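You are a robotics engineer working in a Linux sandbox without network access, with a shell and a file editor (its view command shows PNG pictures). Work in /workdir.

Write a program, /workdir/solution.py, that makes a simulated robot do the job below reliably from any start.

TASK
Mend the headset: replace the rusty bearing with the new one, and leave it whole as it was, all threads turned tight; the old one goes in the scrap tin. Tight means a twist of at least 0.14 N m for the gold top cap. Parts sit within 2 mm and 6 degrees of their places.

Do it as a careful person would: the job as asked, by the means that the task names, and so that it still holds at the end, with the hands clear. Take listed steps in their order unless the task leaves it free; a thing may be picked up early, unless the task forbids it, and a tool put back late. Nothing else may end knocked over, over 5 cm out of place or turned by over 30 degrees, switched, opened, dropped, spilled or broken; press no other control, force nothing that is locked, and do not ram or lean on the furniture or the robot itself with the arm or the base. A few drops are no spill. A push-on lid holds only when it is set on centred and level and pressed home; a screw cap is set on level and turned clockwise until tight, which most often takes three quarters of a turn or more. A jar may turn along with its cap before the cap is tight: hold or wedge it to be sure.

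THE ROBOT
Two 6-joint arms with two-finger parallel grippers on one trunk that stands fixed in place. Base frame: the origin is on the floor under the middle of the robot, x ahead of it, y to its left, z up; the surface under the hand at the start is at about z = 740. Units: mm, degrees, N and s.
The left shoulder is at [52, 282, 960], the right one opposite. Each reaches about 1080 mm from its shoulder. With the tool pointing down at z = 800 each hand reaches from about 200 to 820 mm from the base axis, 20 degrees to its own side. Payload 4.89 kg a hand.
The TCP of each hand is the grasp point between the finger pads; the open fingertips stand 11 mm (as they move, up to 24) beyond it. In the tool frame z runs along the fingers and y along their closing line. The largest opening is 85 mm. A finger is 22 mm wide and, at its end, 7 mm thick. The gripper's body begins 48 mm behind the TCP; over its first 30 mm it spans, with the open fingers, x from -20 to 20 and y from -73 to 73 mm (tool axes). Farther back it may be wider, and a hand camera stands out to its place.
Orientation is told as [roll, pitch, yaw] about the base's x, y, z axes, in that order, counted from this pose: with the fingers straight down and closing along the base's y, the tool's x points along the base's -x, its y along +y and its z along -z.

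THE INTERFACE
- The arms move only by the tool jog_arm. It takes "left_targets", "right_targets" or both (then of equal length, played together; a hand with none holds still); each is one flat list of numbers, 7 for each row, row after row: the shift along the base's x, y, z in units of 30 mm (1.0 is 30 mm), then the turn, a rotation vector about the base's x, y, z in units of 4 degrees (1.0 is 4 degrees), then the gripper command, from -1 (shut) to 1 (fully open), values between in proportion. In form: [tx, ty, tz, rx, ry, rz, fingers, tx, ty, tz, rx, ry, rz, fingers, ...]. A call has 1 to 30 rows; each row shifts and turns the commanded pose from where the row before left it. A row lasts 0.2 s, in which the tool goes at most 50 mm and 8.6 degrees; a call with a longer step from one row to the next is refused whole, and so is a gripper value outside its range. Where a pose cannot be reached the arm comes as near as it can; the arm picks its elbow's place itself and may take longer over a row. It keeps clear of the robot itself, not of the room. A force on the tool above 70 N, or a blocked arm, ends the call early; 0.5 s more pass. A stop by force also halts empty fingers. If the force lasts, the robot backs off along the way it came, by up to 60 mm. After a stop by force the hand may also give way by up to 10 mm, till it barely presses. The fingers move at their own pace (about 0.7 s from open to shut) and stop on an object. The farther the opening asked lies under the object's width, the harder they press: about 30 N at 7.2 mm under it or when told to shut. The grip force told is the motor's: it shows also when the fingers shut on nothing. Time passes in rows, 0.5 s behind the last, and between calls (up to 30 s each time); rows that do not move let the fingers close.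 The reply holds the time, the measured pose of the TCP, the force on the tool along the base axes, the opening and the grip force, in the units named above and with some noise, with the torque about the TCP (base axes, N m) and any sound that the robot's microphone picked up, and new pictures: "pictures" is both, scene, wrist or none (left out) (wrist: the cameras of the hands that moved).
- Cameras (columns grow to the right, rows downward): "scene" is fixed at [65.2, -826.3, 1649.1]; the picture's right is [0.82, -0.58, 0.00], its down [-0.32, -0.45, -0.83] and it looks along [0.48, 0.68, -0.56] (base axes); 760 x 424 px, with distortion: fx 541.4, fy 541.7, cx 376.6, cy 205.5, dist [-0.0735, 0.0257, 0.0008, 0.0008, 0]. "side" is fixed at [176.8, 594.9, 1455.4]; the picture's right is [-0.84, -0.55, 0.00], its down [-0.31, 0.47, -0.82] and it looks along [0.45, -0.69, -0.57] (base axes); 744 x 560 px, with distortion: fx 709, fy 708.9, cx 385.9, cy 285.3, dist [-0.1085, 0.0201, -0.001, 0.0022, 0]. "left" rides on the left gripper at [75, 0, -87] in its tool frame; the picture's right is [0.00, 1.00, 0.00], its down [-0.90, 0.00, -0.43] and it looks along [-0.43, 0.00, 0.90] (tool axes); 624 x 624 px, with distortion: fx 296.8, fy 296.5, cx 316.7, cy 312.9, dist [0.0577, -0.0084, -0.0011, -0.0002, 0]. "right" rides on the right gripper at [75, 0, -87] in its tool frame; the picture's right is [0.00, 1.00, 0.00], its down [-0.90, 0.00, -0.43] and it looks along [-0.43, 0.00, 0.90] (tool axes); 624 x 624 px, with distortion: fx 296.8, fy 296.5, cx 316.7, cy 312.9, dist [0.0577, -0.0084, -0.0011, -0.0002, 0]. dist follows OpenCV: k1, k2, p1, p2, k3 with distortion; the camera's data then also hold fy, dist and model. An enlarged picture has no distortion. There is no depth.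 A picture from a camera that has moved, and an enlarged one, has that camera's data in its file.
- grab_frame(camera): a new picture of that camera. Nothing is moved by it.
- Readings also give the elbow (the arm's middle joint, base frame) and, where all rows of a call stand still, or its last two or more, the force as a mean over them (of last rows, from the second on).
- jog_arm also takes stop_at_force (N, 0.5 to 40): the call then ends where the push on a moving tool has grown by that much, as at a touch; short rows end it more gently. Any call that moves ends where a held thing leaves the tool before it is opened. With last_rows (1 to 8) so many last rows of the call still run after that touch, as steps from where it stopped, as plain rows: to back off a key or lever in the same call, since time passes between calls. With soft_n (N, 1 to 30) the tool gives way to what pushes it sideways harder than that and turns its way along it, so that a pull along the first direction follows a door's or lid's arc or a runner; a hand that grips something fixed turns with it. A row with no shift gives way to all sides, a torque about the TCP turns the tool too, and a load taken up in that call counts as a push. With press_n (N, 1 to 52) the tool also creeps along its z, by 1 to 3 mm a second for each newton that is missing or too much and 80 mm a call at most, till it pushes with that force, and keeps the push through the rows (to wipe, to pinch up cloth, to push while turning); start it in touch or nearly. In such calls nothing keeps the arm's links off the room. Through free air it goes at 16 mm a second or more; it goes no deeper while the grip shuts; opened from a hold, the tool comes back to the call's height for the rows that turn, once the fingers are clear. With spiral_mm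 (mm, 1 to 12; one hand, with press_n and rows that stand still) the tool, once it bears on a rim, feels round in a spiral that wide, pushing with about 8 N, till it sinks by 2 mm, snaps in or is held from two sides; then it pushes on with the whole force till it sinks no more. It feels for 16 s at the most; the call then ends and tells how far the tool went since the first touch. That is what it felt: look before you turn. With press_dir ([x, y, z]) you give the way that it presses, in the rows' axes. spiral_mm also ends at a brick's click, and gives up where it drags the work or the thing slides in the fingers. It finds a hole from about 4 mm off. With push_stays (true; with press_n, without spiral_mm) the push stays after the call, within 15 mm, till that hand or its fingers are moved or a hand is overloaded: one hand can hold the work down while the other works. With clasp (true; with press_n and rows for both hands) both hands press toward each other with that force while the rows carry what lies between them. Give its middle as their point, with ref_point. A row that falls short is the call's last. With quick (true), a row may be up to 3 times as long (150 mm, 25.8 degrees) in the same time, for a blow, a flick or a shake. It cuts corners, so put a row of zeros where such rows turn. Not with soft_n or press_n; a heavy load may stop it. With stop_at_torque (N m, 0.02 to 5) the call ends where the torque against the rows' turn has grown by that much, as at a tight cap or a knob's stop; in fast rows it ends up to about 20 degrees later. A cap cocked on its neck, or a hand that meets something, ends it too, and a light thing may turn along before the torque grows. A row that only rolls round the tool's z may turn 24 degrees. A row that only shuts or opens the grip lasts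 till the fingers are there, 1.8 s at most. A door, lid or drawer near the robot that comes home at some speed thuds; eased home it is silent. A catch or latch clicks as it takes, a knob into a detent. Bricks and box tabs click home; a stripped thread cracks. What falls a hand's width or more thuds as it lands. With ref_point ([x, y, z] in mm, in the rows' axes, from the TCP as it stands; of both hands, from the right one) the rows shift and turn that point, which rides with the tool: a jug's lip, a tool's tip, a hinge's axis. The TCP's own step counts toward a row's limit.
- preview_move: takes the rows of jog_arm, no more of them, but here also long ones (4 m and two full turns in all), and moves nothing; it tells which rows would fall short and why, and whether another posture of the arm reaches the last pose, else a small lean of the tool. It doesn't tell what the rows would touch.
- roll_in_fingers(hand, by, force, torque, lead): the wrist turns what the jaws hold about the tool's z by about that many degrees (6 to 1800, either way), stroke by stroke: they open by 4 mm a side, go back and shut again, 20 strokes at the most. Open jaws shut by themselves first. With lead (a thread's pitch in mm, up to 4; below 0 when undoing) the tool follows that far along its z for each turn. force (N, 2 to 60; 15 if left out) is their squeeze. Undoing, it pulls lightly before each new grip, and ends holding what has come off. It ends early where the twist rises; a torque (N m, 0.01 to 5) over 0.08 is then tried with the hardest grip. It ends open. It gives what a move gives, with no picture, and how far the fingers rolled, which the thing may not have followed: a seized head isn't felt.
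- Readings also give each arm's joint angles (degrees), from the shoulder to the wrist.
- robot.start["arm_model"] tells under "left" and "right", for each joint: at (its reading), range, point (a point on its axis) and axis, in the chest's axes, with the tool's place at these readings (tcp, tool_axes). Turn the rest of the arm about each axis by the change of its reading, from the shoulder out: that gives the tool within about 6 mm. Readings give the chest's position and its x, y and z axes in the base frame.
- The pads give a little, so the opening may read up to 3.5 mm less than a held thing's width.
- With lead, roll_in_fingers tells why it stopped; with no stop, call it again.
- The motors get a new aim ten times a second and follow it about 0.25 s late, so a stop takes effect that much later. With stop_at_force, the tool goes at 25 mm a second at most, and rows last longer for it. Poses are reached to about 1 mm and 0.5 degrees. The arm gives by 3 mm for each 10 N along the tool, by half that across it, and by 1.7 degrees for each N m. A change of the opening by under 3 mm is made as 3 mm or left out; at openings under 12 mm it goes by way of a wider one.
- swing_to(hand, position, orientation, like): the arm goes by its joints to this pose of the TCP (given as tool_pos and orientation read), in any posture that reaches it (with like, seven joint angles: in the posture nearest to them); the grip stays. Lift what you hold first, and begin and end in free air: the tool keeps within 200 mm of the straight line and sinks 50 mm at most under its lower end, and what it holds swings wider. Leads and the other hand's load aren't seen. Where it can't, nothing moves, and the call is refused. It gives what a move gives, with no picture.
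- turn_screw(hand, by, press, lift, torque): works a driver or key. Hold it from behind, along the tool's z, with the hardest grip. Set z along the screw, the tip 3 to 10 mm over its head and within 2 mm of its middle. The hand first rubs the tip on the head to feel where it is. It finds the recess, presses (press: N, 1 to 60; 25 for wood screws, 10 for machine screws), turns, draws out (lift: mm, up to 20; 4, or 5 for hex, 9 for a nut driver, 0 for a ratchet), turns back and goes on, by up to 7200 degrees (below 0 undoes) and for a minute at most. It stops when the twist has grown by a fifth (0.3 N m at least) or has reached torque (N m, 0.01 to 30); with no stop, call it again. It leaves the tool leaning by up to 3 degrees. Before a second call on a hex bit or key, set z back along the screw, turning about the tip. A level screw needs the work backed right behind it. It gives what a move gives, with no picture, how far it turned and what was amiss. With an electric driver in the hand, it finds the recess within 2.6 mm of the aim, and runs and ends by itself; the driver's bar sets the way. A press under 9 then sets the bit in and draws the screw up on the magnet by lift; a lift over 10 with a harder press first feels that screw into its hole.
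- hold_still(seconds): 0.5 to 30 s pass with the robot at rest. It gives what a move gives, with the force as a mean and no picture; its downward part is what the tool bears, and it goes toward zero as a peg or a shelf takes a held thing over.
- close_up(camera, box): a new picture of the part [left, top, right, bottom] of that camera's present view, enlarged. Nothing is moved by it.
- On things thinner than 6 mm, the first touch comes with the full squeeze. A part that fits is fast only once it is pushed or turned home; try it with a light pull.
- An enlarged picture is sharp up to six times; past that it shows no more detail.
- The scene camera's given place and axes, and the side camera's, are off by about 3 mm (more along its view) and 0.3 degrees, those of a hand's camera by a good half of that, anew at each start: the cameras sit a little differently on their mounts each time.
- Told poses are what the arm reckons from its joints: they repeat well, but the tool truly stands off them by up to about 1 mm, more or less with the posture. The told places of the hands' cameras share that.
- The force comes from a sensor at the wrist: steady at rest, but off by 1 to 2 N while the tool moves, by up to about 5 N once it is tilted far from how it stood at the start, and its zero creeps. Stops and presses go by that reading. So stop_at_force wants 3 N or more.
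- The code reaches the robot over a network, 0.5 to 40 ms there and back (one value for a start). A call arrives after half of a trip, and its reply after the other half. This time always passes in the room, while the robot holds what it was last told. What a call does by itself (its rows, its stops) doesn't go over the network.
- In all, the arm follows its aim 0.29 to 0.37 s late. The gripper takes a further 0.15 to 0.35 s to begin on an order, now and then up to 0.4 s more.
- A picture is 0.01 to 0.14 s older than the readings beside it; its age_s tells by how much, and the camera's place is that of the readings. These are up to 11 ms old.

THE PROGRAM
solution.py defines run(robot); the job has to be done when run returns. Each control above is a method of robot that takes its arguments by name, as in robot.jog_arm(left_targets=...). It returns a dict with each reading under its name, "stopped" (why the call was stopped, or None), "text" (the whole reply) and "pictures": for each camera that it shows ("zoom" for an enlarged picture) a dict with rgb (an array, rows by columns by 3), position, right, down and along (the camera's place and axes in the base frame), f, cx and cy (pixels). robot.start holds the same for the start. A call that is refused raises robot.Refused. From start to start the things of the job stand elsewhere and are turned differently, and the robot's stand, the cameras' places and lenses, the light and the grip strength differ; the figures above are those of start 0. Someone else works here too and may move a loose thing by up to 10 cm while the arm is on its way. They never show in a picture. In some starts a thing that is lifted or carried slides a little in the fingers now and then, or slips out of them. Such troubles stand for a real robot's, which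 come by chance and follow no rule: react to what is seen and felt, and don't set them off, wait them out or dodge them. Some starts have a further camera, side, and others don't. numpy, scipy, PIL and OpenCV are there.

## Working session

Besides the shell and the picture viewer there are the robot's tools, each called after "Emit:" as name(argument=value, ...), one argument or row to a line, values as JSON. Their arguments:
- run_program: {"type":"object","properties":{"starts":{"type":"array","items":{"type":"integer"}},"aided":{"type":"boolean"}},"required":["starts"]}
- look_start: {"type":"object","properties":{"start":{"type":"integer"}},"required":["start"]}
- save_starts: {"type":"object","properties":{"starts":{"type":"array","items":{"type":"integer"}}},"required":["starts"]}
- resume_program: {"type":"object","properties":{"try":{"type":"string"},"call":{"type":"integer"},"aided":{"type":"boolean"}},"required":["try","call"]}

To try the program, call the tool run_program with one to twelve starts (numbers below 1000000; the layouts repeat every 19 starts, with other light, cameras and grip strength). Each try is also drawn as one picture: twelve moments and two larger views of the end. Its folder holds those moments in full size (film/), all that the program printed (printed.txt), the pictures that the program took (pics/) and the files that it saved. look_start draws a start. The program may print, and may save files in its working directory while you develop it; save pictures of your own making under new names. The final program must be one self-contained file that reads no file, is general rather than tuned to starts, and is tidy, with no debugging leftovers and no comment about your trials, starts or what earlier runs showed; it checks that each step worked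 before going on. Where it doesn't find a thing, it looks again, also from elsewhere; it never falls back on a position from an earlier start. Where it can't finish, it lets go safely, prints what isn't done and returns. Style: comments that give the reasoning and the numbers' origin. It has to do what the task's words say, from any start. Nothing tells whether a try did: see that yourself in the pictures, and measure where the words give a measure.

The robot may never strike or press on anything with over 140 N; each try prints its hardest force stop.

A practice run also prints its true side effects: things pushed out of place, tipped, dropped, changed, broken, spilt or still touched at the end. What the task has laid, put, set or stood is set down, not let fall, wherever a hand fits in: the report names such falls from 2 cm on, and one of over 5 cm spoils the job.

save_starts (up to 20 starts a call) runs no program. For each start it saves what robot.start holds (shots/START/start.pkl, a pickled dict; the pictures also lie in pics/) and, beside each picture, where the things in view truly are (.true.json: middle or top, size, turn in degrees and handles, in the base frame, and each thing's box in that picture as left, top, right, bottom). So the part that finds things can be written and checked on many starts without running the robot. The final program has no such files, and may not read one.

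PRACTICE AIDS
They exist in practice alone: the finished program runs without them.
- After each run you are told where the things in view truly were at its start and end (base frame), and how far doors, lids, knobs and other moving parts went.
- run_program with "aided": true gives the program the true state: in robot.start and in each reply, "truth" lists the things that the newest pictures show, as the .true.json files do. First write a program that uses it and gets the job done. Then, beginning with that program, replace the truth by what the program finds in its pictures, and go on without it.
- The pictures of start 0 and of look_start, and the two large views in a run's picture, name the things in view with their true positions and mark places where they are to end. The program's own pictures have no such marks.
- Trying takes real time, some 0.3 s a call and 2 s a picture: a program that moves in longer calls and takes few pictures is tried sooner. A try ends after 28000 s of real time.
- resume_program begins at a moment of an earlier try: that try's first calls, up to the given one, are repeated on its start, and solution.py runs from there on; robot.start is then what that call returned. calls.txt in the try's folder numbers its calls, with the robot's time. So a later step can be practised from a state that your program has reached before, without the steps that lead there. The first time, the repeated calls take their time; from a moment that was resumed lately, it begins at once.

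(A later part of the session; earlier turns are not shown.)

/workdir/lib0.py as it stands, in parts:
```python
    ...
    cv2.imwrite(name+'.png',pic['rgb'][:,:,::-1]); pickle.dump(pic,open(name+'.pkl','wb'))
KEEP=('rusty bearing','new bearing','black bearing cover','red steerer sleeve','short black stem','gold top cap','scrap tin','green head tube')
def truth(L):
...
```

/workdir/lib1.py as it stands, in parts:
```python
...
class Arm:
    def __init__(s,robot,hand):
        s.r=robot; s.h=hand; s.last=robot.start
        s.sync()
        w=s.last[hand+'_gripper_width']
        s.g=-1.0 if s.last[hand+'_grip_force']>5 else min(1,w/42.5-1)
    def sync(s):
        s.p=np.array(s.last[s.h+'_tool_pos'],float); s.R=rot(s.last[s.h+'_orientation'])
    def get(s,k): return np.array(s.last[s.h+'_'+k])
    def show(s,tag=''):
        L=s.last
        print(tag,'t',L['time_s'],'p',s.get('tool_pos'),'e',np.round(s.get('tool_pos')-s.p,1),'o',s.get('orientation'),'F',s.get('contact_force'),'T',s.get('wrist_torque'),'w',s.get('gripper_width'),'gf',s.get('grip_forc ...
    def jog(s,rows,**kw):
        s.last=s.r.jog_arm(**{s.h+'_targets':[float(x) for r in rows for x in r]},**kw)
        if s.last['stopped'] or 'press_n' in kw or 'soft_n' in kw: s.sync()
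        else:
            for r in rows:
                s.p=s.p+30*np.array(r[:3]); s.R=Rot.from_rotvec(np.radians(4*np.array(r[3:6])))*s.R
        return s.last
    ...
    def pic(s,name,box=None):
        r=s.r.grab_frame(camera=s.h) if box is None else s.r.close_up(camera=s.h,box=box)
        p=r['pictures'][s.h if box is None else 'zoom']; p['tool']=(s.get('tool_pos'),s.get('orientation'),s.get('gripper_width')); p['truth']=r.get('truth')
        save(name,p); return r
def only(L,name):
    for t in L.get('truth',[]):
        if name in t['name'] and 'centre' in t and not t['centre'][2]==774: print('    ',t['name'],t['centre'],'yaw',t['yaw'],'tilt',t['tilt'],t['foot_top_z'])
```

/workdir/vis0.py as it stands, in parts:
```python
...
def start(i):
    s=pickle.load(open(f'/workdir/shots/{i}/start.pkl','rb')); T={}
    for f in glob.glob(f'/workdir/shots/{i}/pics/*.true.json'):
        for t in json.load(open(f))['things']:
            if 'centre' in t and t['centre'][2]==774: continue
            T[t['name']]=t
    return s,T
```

View /workdir/v/t.jpg

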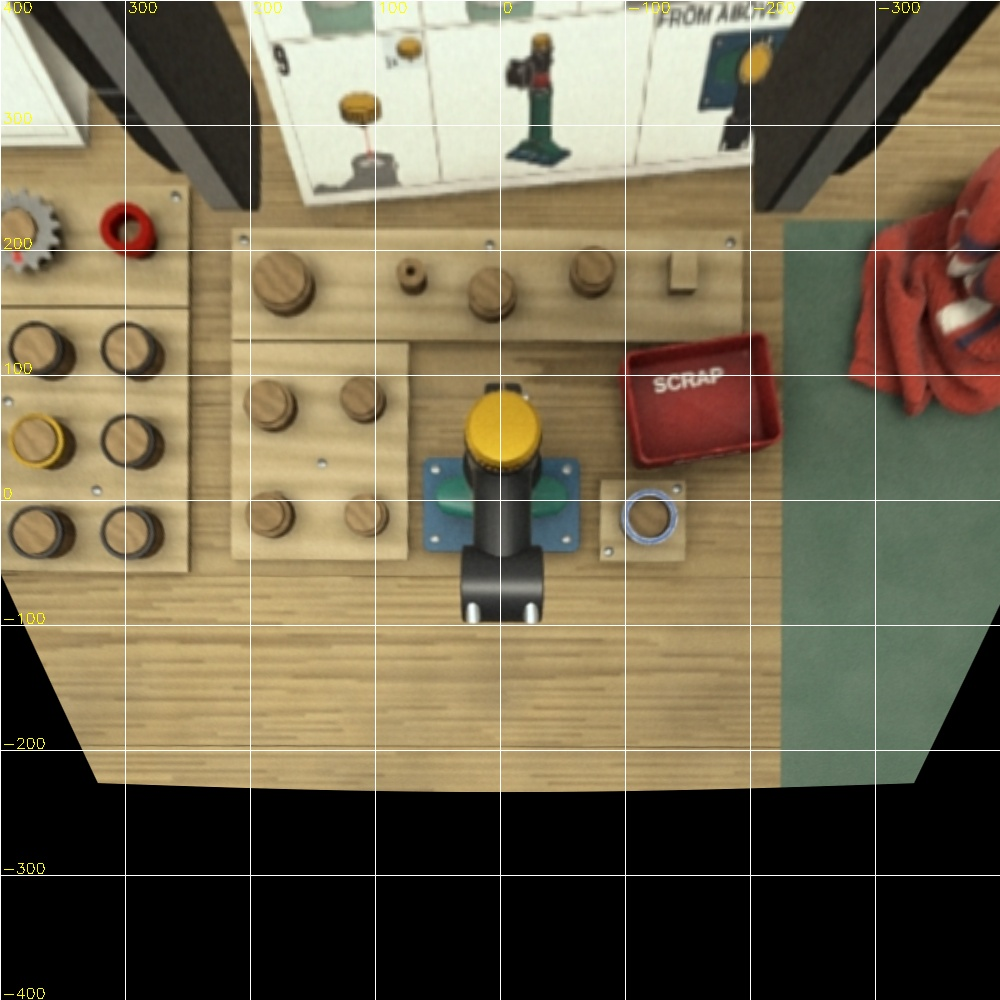

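View /workdir/v/t2.jpg

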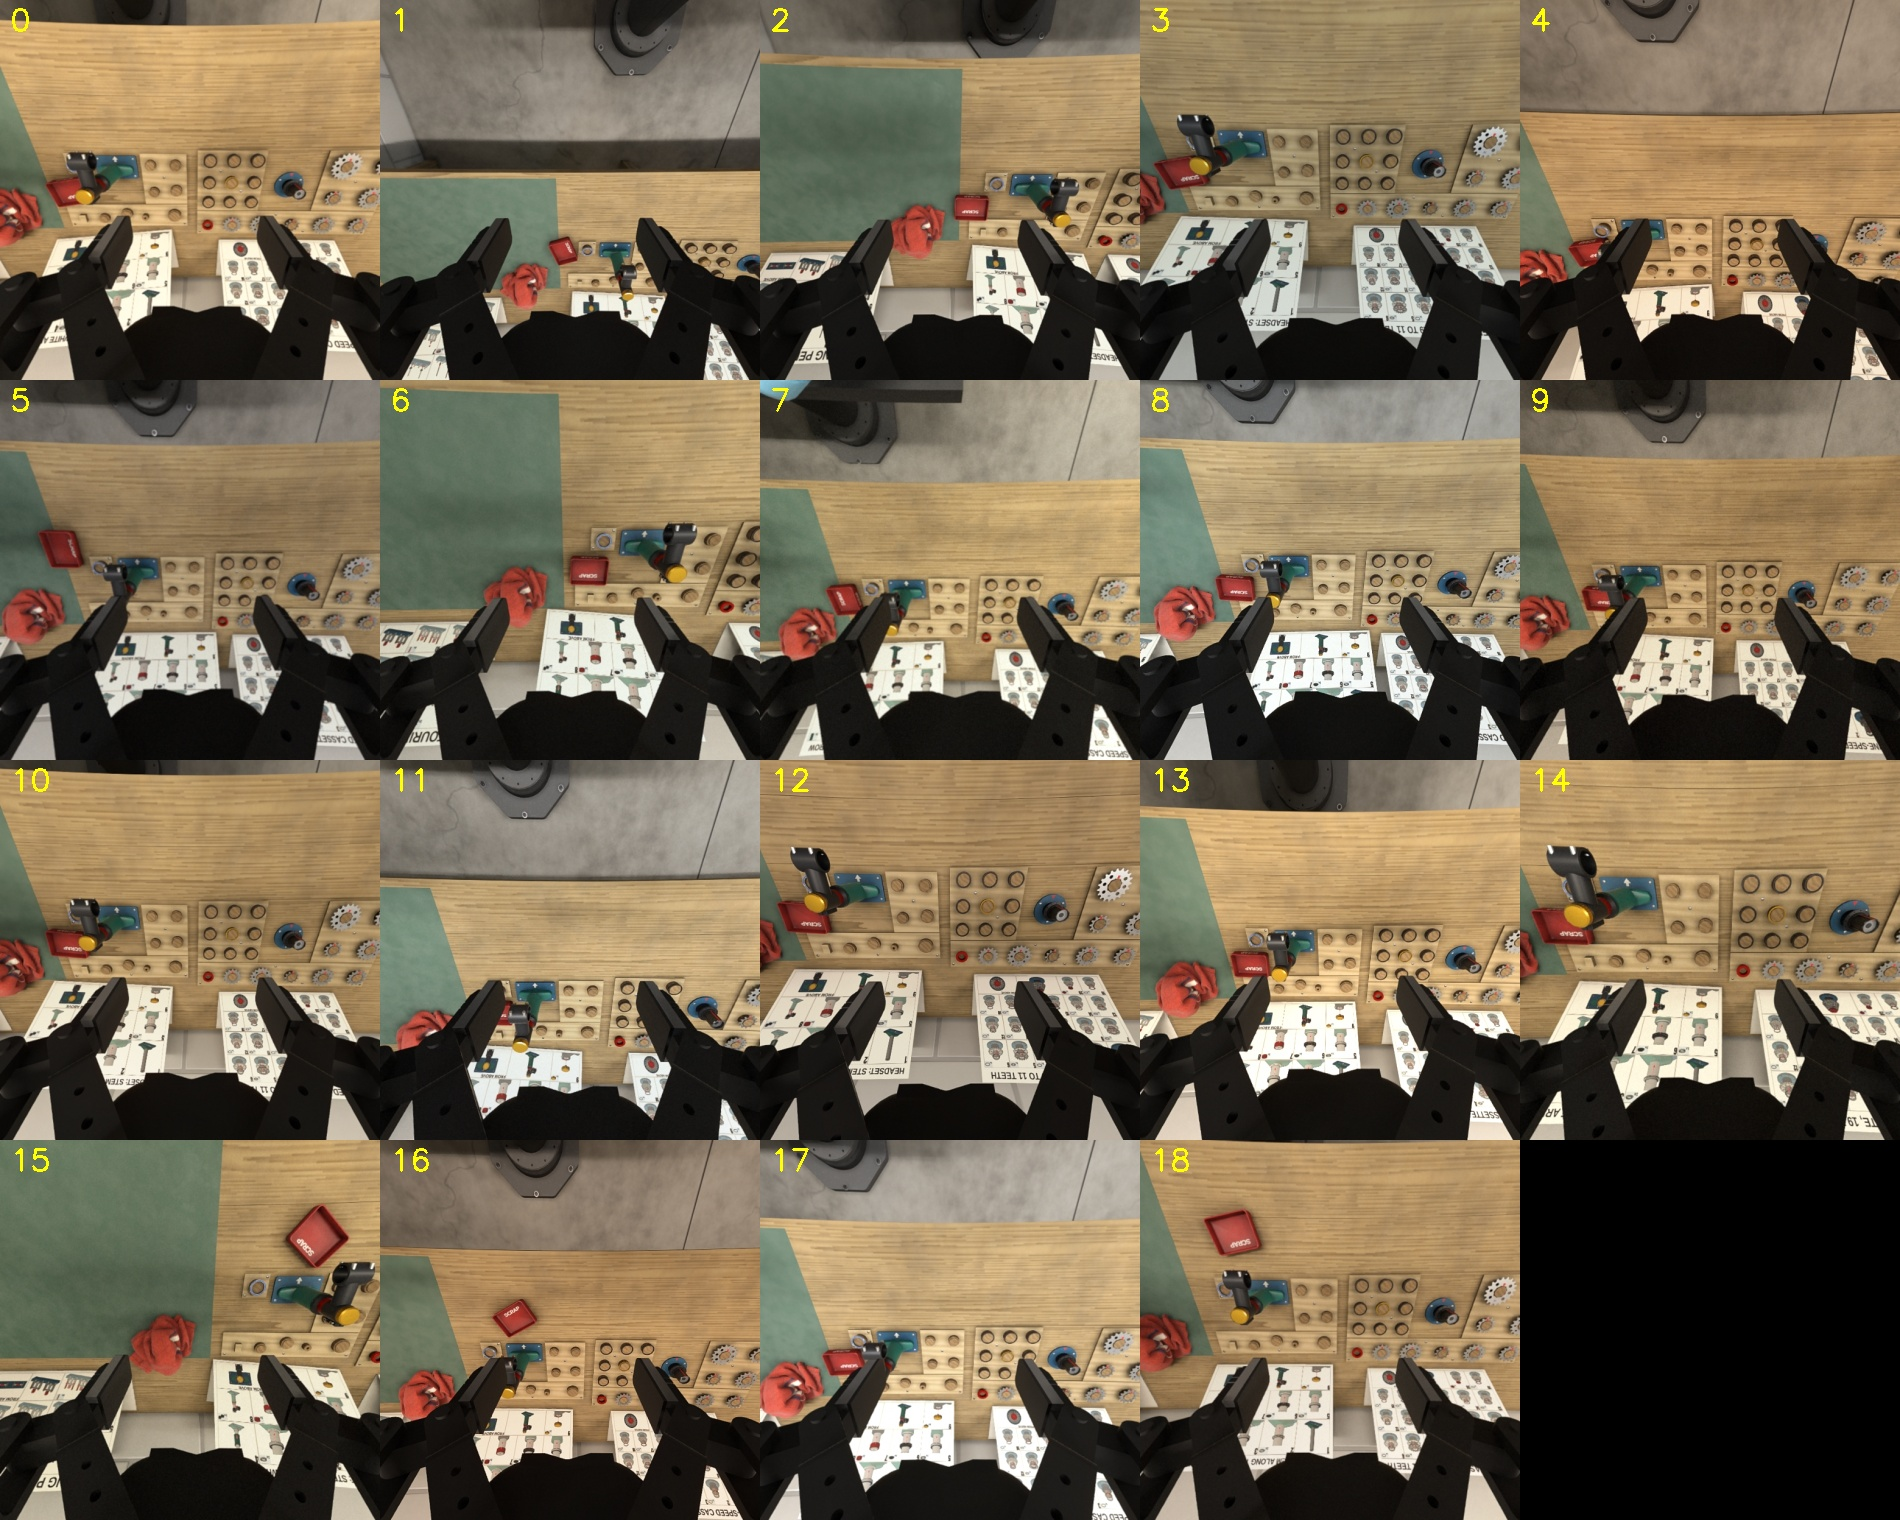

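```bash
cd /workdir; cat > solution.py <<'EOF'
import numpy as np, pickle, cv2
from scipy.spatial.transform import Rotation as Rot
np.set_printoptions(suppress=True,precision=1)
def rot(o): return Rot.from_euler('xyz',o,degrees=True)
def tip(w): return 11+np.sqrt(57.13**2-(37.57-(85-w)/2)**2)-43.04
class Dropped(Exception): pass
class Arm:
    def __init__(s,robot,hand):
        s.r=robot; s.h=hand; s.last=robot.start; s.g=1.0; s.sync(); s.held=None; s.n=0
    def sync(s): s.p=s.get('tool_pos'); s.R=rot(s.get('orientation'))
    def get(s,k): return np.array(s.last[s.h+'_'+k],float)
    def show(s,tag=''):
        L=s.last
        print(f"{L['time_s']:6.1f}",tag,s.get('tool_pos'),'e',s.get('tool_pos')-s.p,'o',s.get('orientation'),'F',s.get('contact_force'),'Tz',s.get('wrist_torque')[2],'w',s.get('gripper_width'),'j6',s.get('joint angles')[-1],(L['stopped'] or '')[:110],flush=True)
    def jog(s,rows,**kw):
        s.last=s.r.jog_arm(**{s.h+'_targets':[float(x) for r in rows for x in r]},**kw)
        if s.last['stopped'] or 'press_n' in kw or 'soft_n' in kw: s.sync()
        else:
            for r in rows:
                s.p=s.p+30*np.array(r[:3]); s.R=Rot.from_rotvec(np.radians(4*np.array(r[3:6])))*s.R
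            if np.linalg.norm(s.get('contact_force'))<2: s.p=s.p+0.5*(s.get('tool_pos')-s.p)
        if s.held and (s.get('gripper_width')<s.held-4 or 'left' in (s.last['stopped'] or '').replace('left hand','')):
            s.show('DROP'); print(s.last['stopped']); print([l for l in s.last['text'].split('\n') if 'sound' in l or 'heard' in l]); s.held=None; raise Dropped()
        return s.last
    def go(s,*ps,o=None,w=None,step=40,hold=0,**kw):
        if w is not None: s.g=w/42.5-1
        rows=[]; p0=s.p; R0=s.R
        for p in ps:
            p=np.array(p,float); R=R0 if o is None else (o if isinstance(o,Rot) else rot(o))
            d=p-p0; rv=np.degrees((R*R0.inv()).as_rotvec())
            n=int(max(1,np.ceil(np.linalg.norm(d)/step),np.ceil(np.linalg.norm(rv)/8)))
            rows+=[list(d/n/30)+list(rv/n/4)+[s.g]]*n; p0=p; R0=R
        rows+=[[0]*6+[s.g]]*hold
        while rows:
            s.jog(rows[:30],**kw); rows=rows[30:]
            if s.last['stopped']: break
        return s.last['stopped']
    def dz(s,d,**kw): return s.go(s.p+[0,0,d],**kw)
    def roll(s,deg,dz=0,step=23.9,**kw):
        n=int(np.ceil(abs(deg)/step))
        return s.jog([[0,0,dz/n/30,0,0,deg/n/4,s.g]]*n,**kw)['stopped']
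    def j6(s,to): 
        d=s.get('joint angles')[-1]-to
        return d if s.h=='right' else d
    def width(s,w):
        s.g=float(np.clip(w/85*2-1,-1,1)); return s.jog([[0]*6+[s.g]])
    def pic(s,name,box=None):
        r=s.r.grab_frame(camera=s.h) if box is None else s.r.close_up(camera=s.h,box=box)
        p=r['pictures'][s.h if box is None else 'zoom']; p['tool']=(s.get('tool_pos'),s.get('orientation'),s.get('gripper_width')); p['truth']=r.get('truth')
        s.n+=1; pickle.dump(p,open(f'{s.n:02d}_{name}.pkl','wb')); return r
def find(r,name):
    for t in r.get('truth',[]):
        if name in t['name'] and 'centre' in t and not (t['name']=='new bearing' and t['centre'][2]==774 and t['yaw']==-90 and t['foot_top_z']==[770,778]): return t
PART=dict(cap=('gold top cap',34,914.8,10.2),stem=('black stem',37,883,5),sleeve=('red steerer',34,868,1),cover=('bearing cover',46,856.6,-0.6),rusty=('rusty',41,851,4.5),new=('new bearing',41,851,0.5))
Z=[156,156,468,468]
def run(robot):
    T=robot.start['truth']; H=np.array(find(robot.start,'top cap')['centre'][:2])
    tin=[t for t in T if t['name']=='scrap tin'][0]; tin=np.array((tin.get('top') or tin['centre'])[:2])
    base=dict(left=np.array([60,420.]),right=np.array([60,-420.]))
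    cost={h:max(np.linalg.norm(H-b)+40,np.linalg.norm(H+[-17,-112]-b),np.linalg.norm(tin-b)-90) for h,b in base.items()}
    h=min(cost,key=cost.get); o='left' if h=='right' else 'right'
    a=Arm(robot,h); b=Arm(robot,o); O=[0,0,0]
    b.go([380,np.sign(base[o][1])*560,1200]); a.last=b.last
    print('hand',h,cost)
    a.go([H[0]-110,H[1],1060],o=O); a.pic('survey')
    a.go([*H,975]); a.pic('cap0',Z); a.width(0)
    a.go([*H,964]); a.dz(-10,step=1.5,stop_at_force=3); a.show('touch cap')
    a.go([*H,975],w=46)
    j=a.get('joint angles')[-1]; a.roll(20); sg=np.sign(j-a.get('joint angles')[-1]); print('sg',sg)
    def to_j6(v): a.roll(sg*(a.get('joint angles')[-1]-v*sg))
    to_j6(165); a.pic('cap1',Z)
    a.go([*H,948.5],step=20)
    for i in range(7):
        a.width(0)
        if i==0: a.pic('capgrip',Z); a.roll(30,0.08,step=8); a.roll(300,300/360)
        else: a.roll(330,330/360)
        a.show('turned')
        if i>=4:
            z=a.p[2]; a.dz(3,hold=1); a.show('pull')
            if a.get('contact_force')[2]>-3: break
            a.dz(-3)
        a.width(44); a.roll(-330); a.go([*H,948.5+(i+1)*330/360])
    spots=[H+[-140,y] for y in (0,-85,85,-170,170,255,-255)]
    spots=[p for p in spots if np.linalg.norm(p-tin)>125 and np.linalg.norm(p-base[h])<900]
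    where={}; dest=dict(stem=spots[1],cap=spots[3],sleeve=spots[2],cover=spots[0],rusty=tin)
    def report(k,tag):
        t=find(a.pic(k+'_'+tag,Z),PART[k][0])
        if t: print('      ',k,tag,'rel',np.array(t['centre'])-a.get('tool_pos'),'abs',t['centre'],t['yaw'],t['tilt'])
        return t
    def axis(k,t):
        c=np.array(t['centre'],float); y=np.radians(t['yaw']+90)
        return (c[:2]+(32*np.array([np.cos(y),np.sin(y)]) if k=='stem' else 0)),t['foot_top_z'][0],t['yaw']+90 if k=='stem' else 0
    def lost(k):
        a.last=robot.hold_still(seconds=1)
        a.go([*a.p[:2],max(a.p[2],975)],w=85,o=O); a.go([H[0]-110,H[1],1060]); t=find(a.pic(k+'_lost'),PART[k][0])
        t=t or find(robot.grab_frame(camera='scene'),PART[k][0])
        print('   lost',k,t); where[k]=axis(k,t)
        if t['tilt']>10: raise RuntimeError('tilted')
    def grab(k):
        name,d,seat,g=PART[k]; xy,z,yaw=where[k]
        on=np.linalg.norm(xy-H)<3
        zz=z+g+tip(d) if on or z>745 else max(z+g,740.8)+tip(d)
        if not on:
            a.go([*a.p[:2],max(a.p[2],850)],w=d+14)
            if np.linalg.norm(a.p[:2]-H)<100 or k=='new': a.go([*a.p[:2],975],[*xy,975])
            a.go([*xy,a.p[2]],[*xy,zz+35],o=[0,0,yaw])
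            t=report(k,'above')
            if t and np.linalg.norm(axis(k,t)[0]-xy)>2:
                print('MOVED',k); where[k]=axis(k,t); return grab(k)
        else:
            a.go([*a.p[:2],970],[*xy,970],o=O,w=d+12); report(k,'above')
        if k=='rusty' and on:
            a.go([*xy,zz+8],step=25); a.width(44.5); a.dz(-12,step=1.5,stop_at_force=3); a.show('touch tube'); a.dz(0.5)
        else: a.go([*xy,zz+4],[*xy,zz],step=25)
        a.width(0); a.show('shut '+k); a.held=d
        a.under=a.get('tool_pos')[2]-z
        if on: a.go([*xy,930+a.under],step=15)
        else: a.dz(30,step=15)
        a.show('lifted'); report(k,'held')
    def park(k):
        d=PART[k][1]; xy=dest[k]; z=(744 if k=='rusty' else 740)+a.under; o=rot(O)
        out=np.linalg.norm(xy-base[h])-905
        if out>0:
            u=(xy-base[h])/np.linalg.norm(xy-base[h]); ang=np.arcsin(out/242); o=Rot.from_rotvec(ang*np.array([u[1],-u[0],0])); xy=xy-u*a.under*np.sin(ang); z+=6
        if np.linalg.norm(a.p[:2]-H)<5: a.go([H[0]-55,H[1],a.p[2]],step=30)
        if k=='rusty': a.go([H[0]-110,H[1]-30,z+60],[H[0]-80,H[1]-110,z+50],[*xy,z+45],o=o,step=30)
        else: a.go([H[0]-110,(H[1]+xy[1])/2,z+90],[*xy,z+45],o=o,step=30)
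        a.go([*xy,z+8],step=20); report(k,'carried')
        a.dz(-20,step=2,stop_at_force=3); a.show('down'); a.held=None
        a.width(d+12); a.dz(35); t=report(k,'put'); where[k]=axis(k,t)
    def fit(k):
        name,d,seat,g=PART[k]; top=930+a.under
        a.go([*a.p[:2],a.p[2]+30],[H[0]-70,H[1]+0.5*(a.p[1]-H[1]),top],[*H,top],o=O,step=30); report(k,'over'); a.show('over')
        if k=='cap':
            to_j6(-165); a.go([*H,top-6]); a.dz(-14,step=1.5,stop_at_force=4); a.show('cap in'); return
        a.go([*H,seat+a.under-3],step=5,stop_at_force=10); a.show('slid on'); print('      bottom',a.get('tool_pos')[2]-a.under)
        a.held=None; a.width(d+10); a.go([*H,970],step=30); report(k,'fitted')
    def persist(k,last,held=False):
        for n in range(5):
            try:
                if not held: grab(k)
                return last(k)
            except Dropped: lost(k); held=False
    a.held=34; a.under=a.get('tool_pos')[2]-3-919.2
    def capoff(k):
        if np.linalg.norm(a.p[:2]-H)<5:
            a.dz(10); y=a.get('orientation')[2]; a.roll(-y if y>0 else -y-360); report(k,'held')
        park(k)
    persist('cap',capoff,True)
    for k in ('stem','sleeve','cover','rusty'):
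        where[k]=(H,PART[k][2],0); persist(k,park)
    a.dz(40); a.pic('tin')
    where['new']=(H+[-17,-112],758,0)
    for k in ('new','cover','sleeve','stem','cap'): persist(k,fit)
    a.held=None; total=0
    for i in range(8):
        for part in ((330,23.9),) if total<1000 else ((165,6),(165,6)):
            j=a.get('joint angles')[-1]
            st=a.roll(-part[0],0,step=part[1],press_n=4,stop_at_torque=0.1); total+=abs(a.get('joint angles')[-1]-j); a.show(f'screw {total:.0f}')
            if st: break
        if st: break
        a.width(44); a.roll(330); a.go([*H,a.p[2]]); a.width(0)
    for i in range(6):
        if abs(a.get('wrist_torque')[2])>0.24: break
        a.roll(-3); a.show('more')
    a.width(50); a.dz(25); r=a.pic('end',Z)
    for k in PART: print(k,find(robot.grab_frame(camera='scene') if k=='cap' else r,PART[k][0]))
EOF
```

```text
(no output)
```

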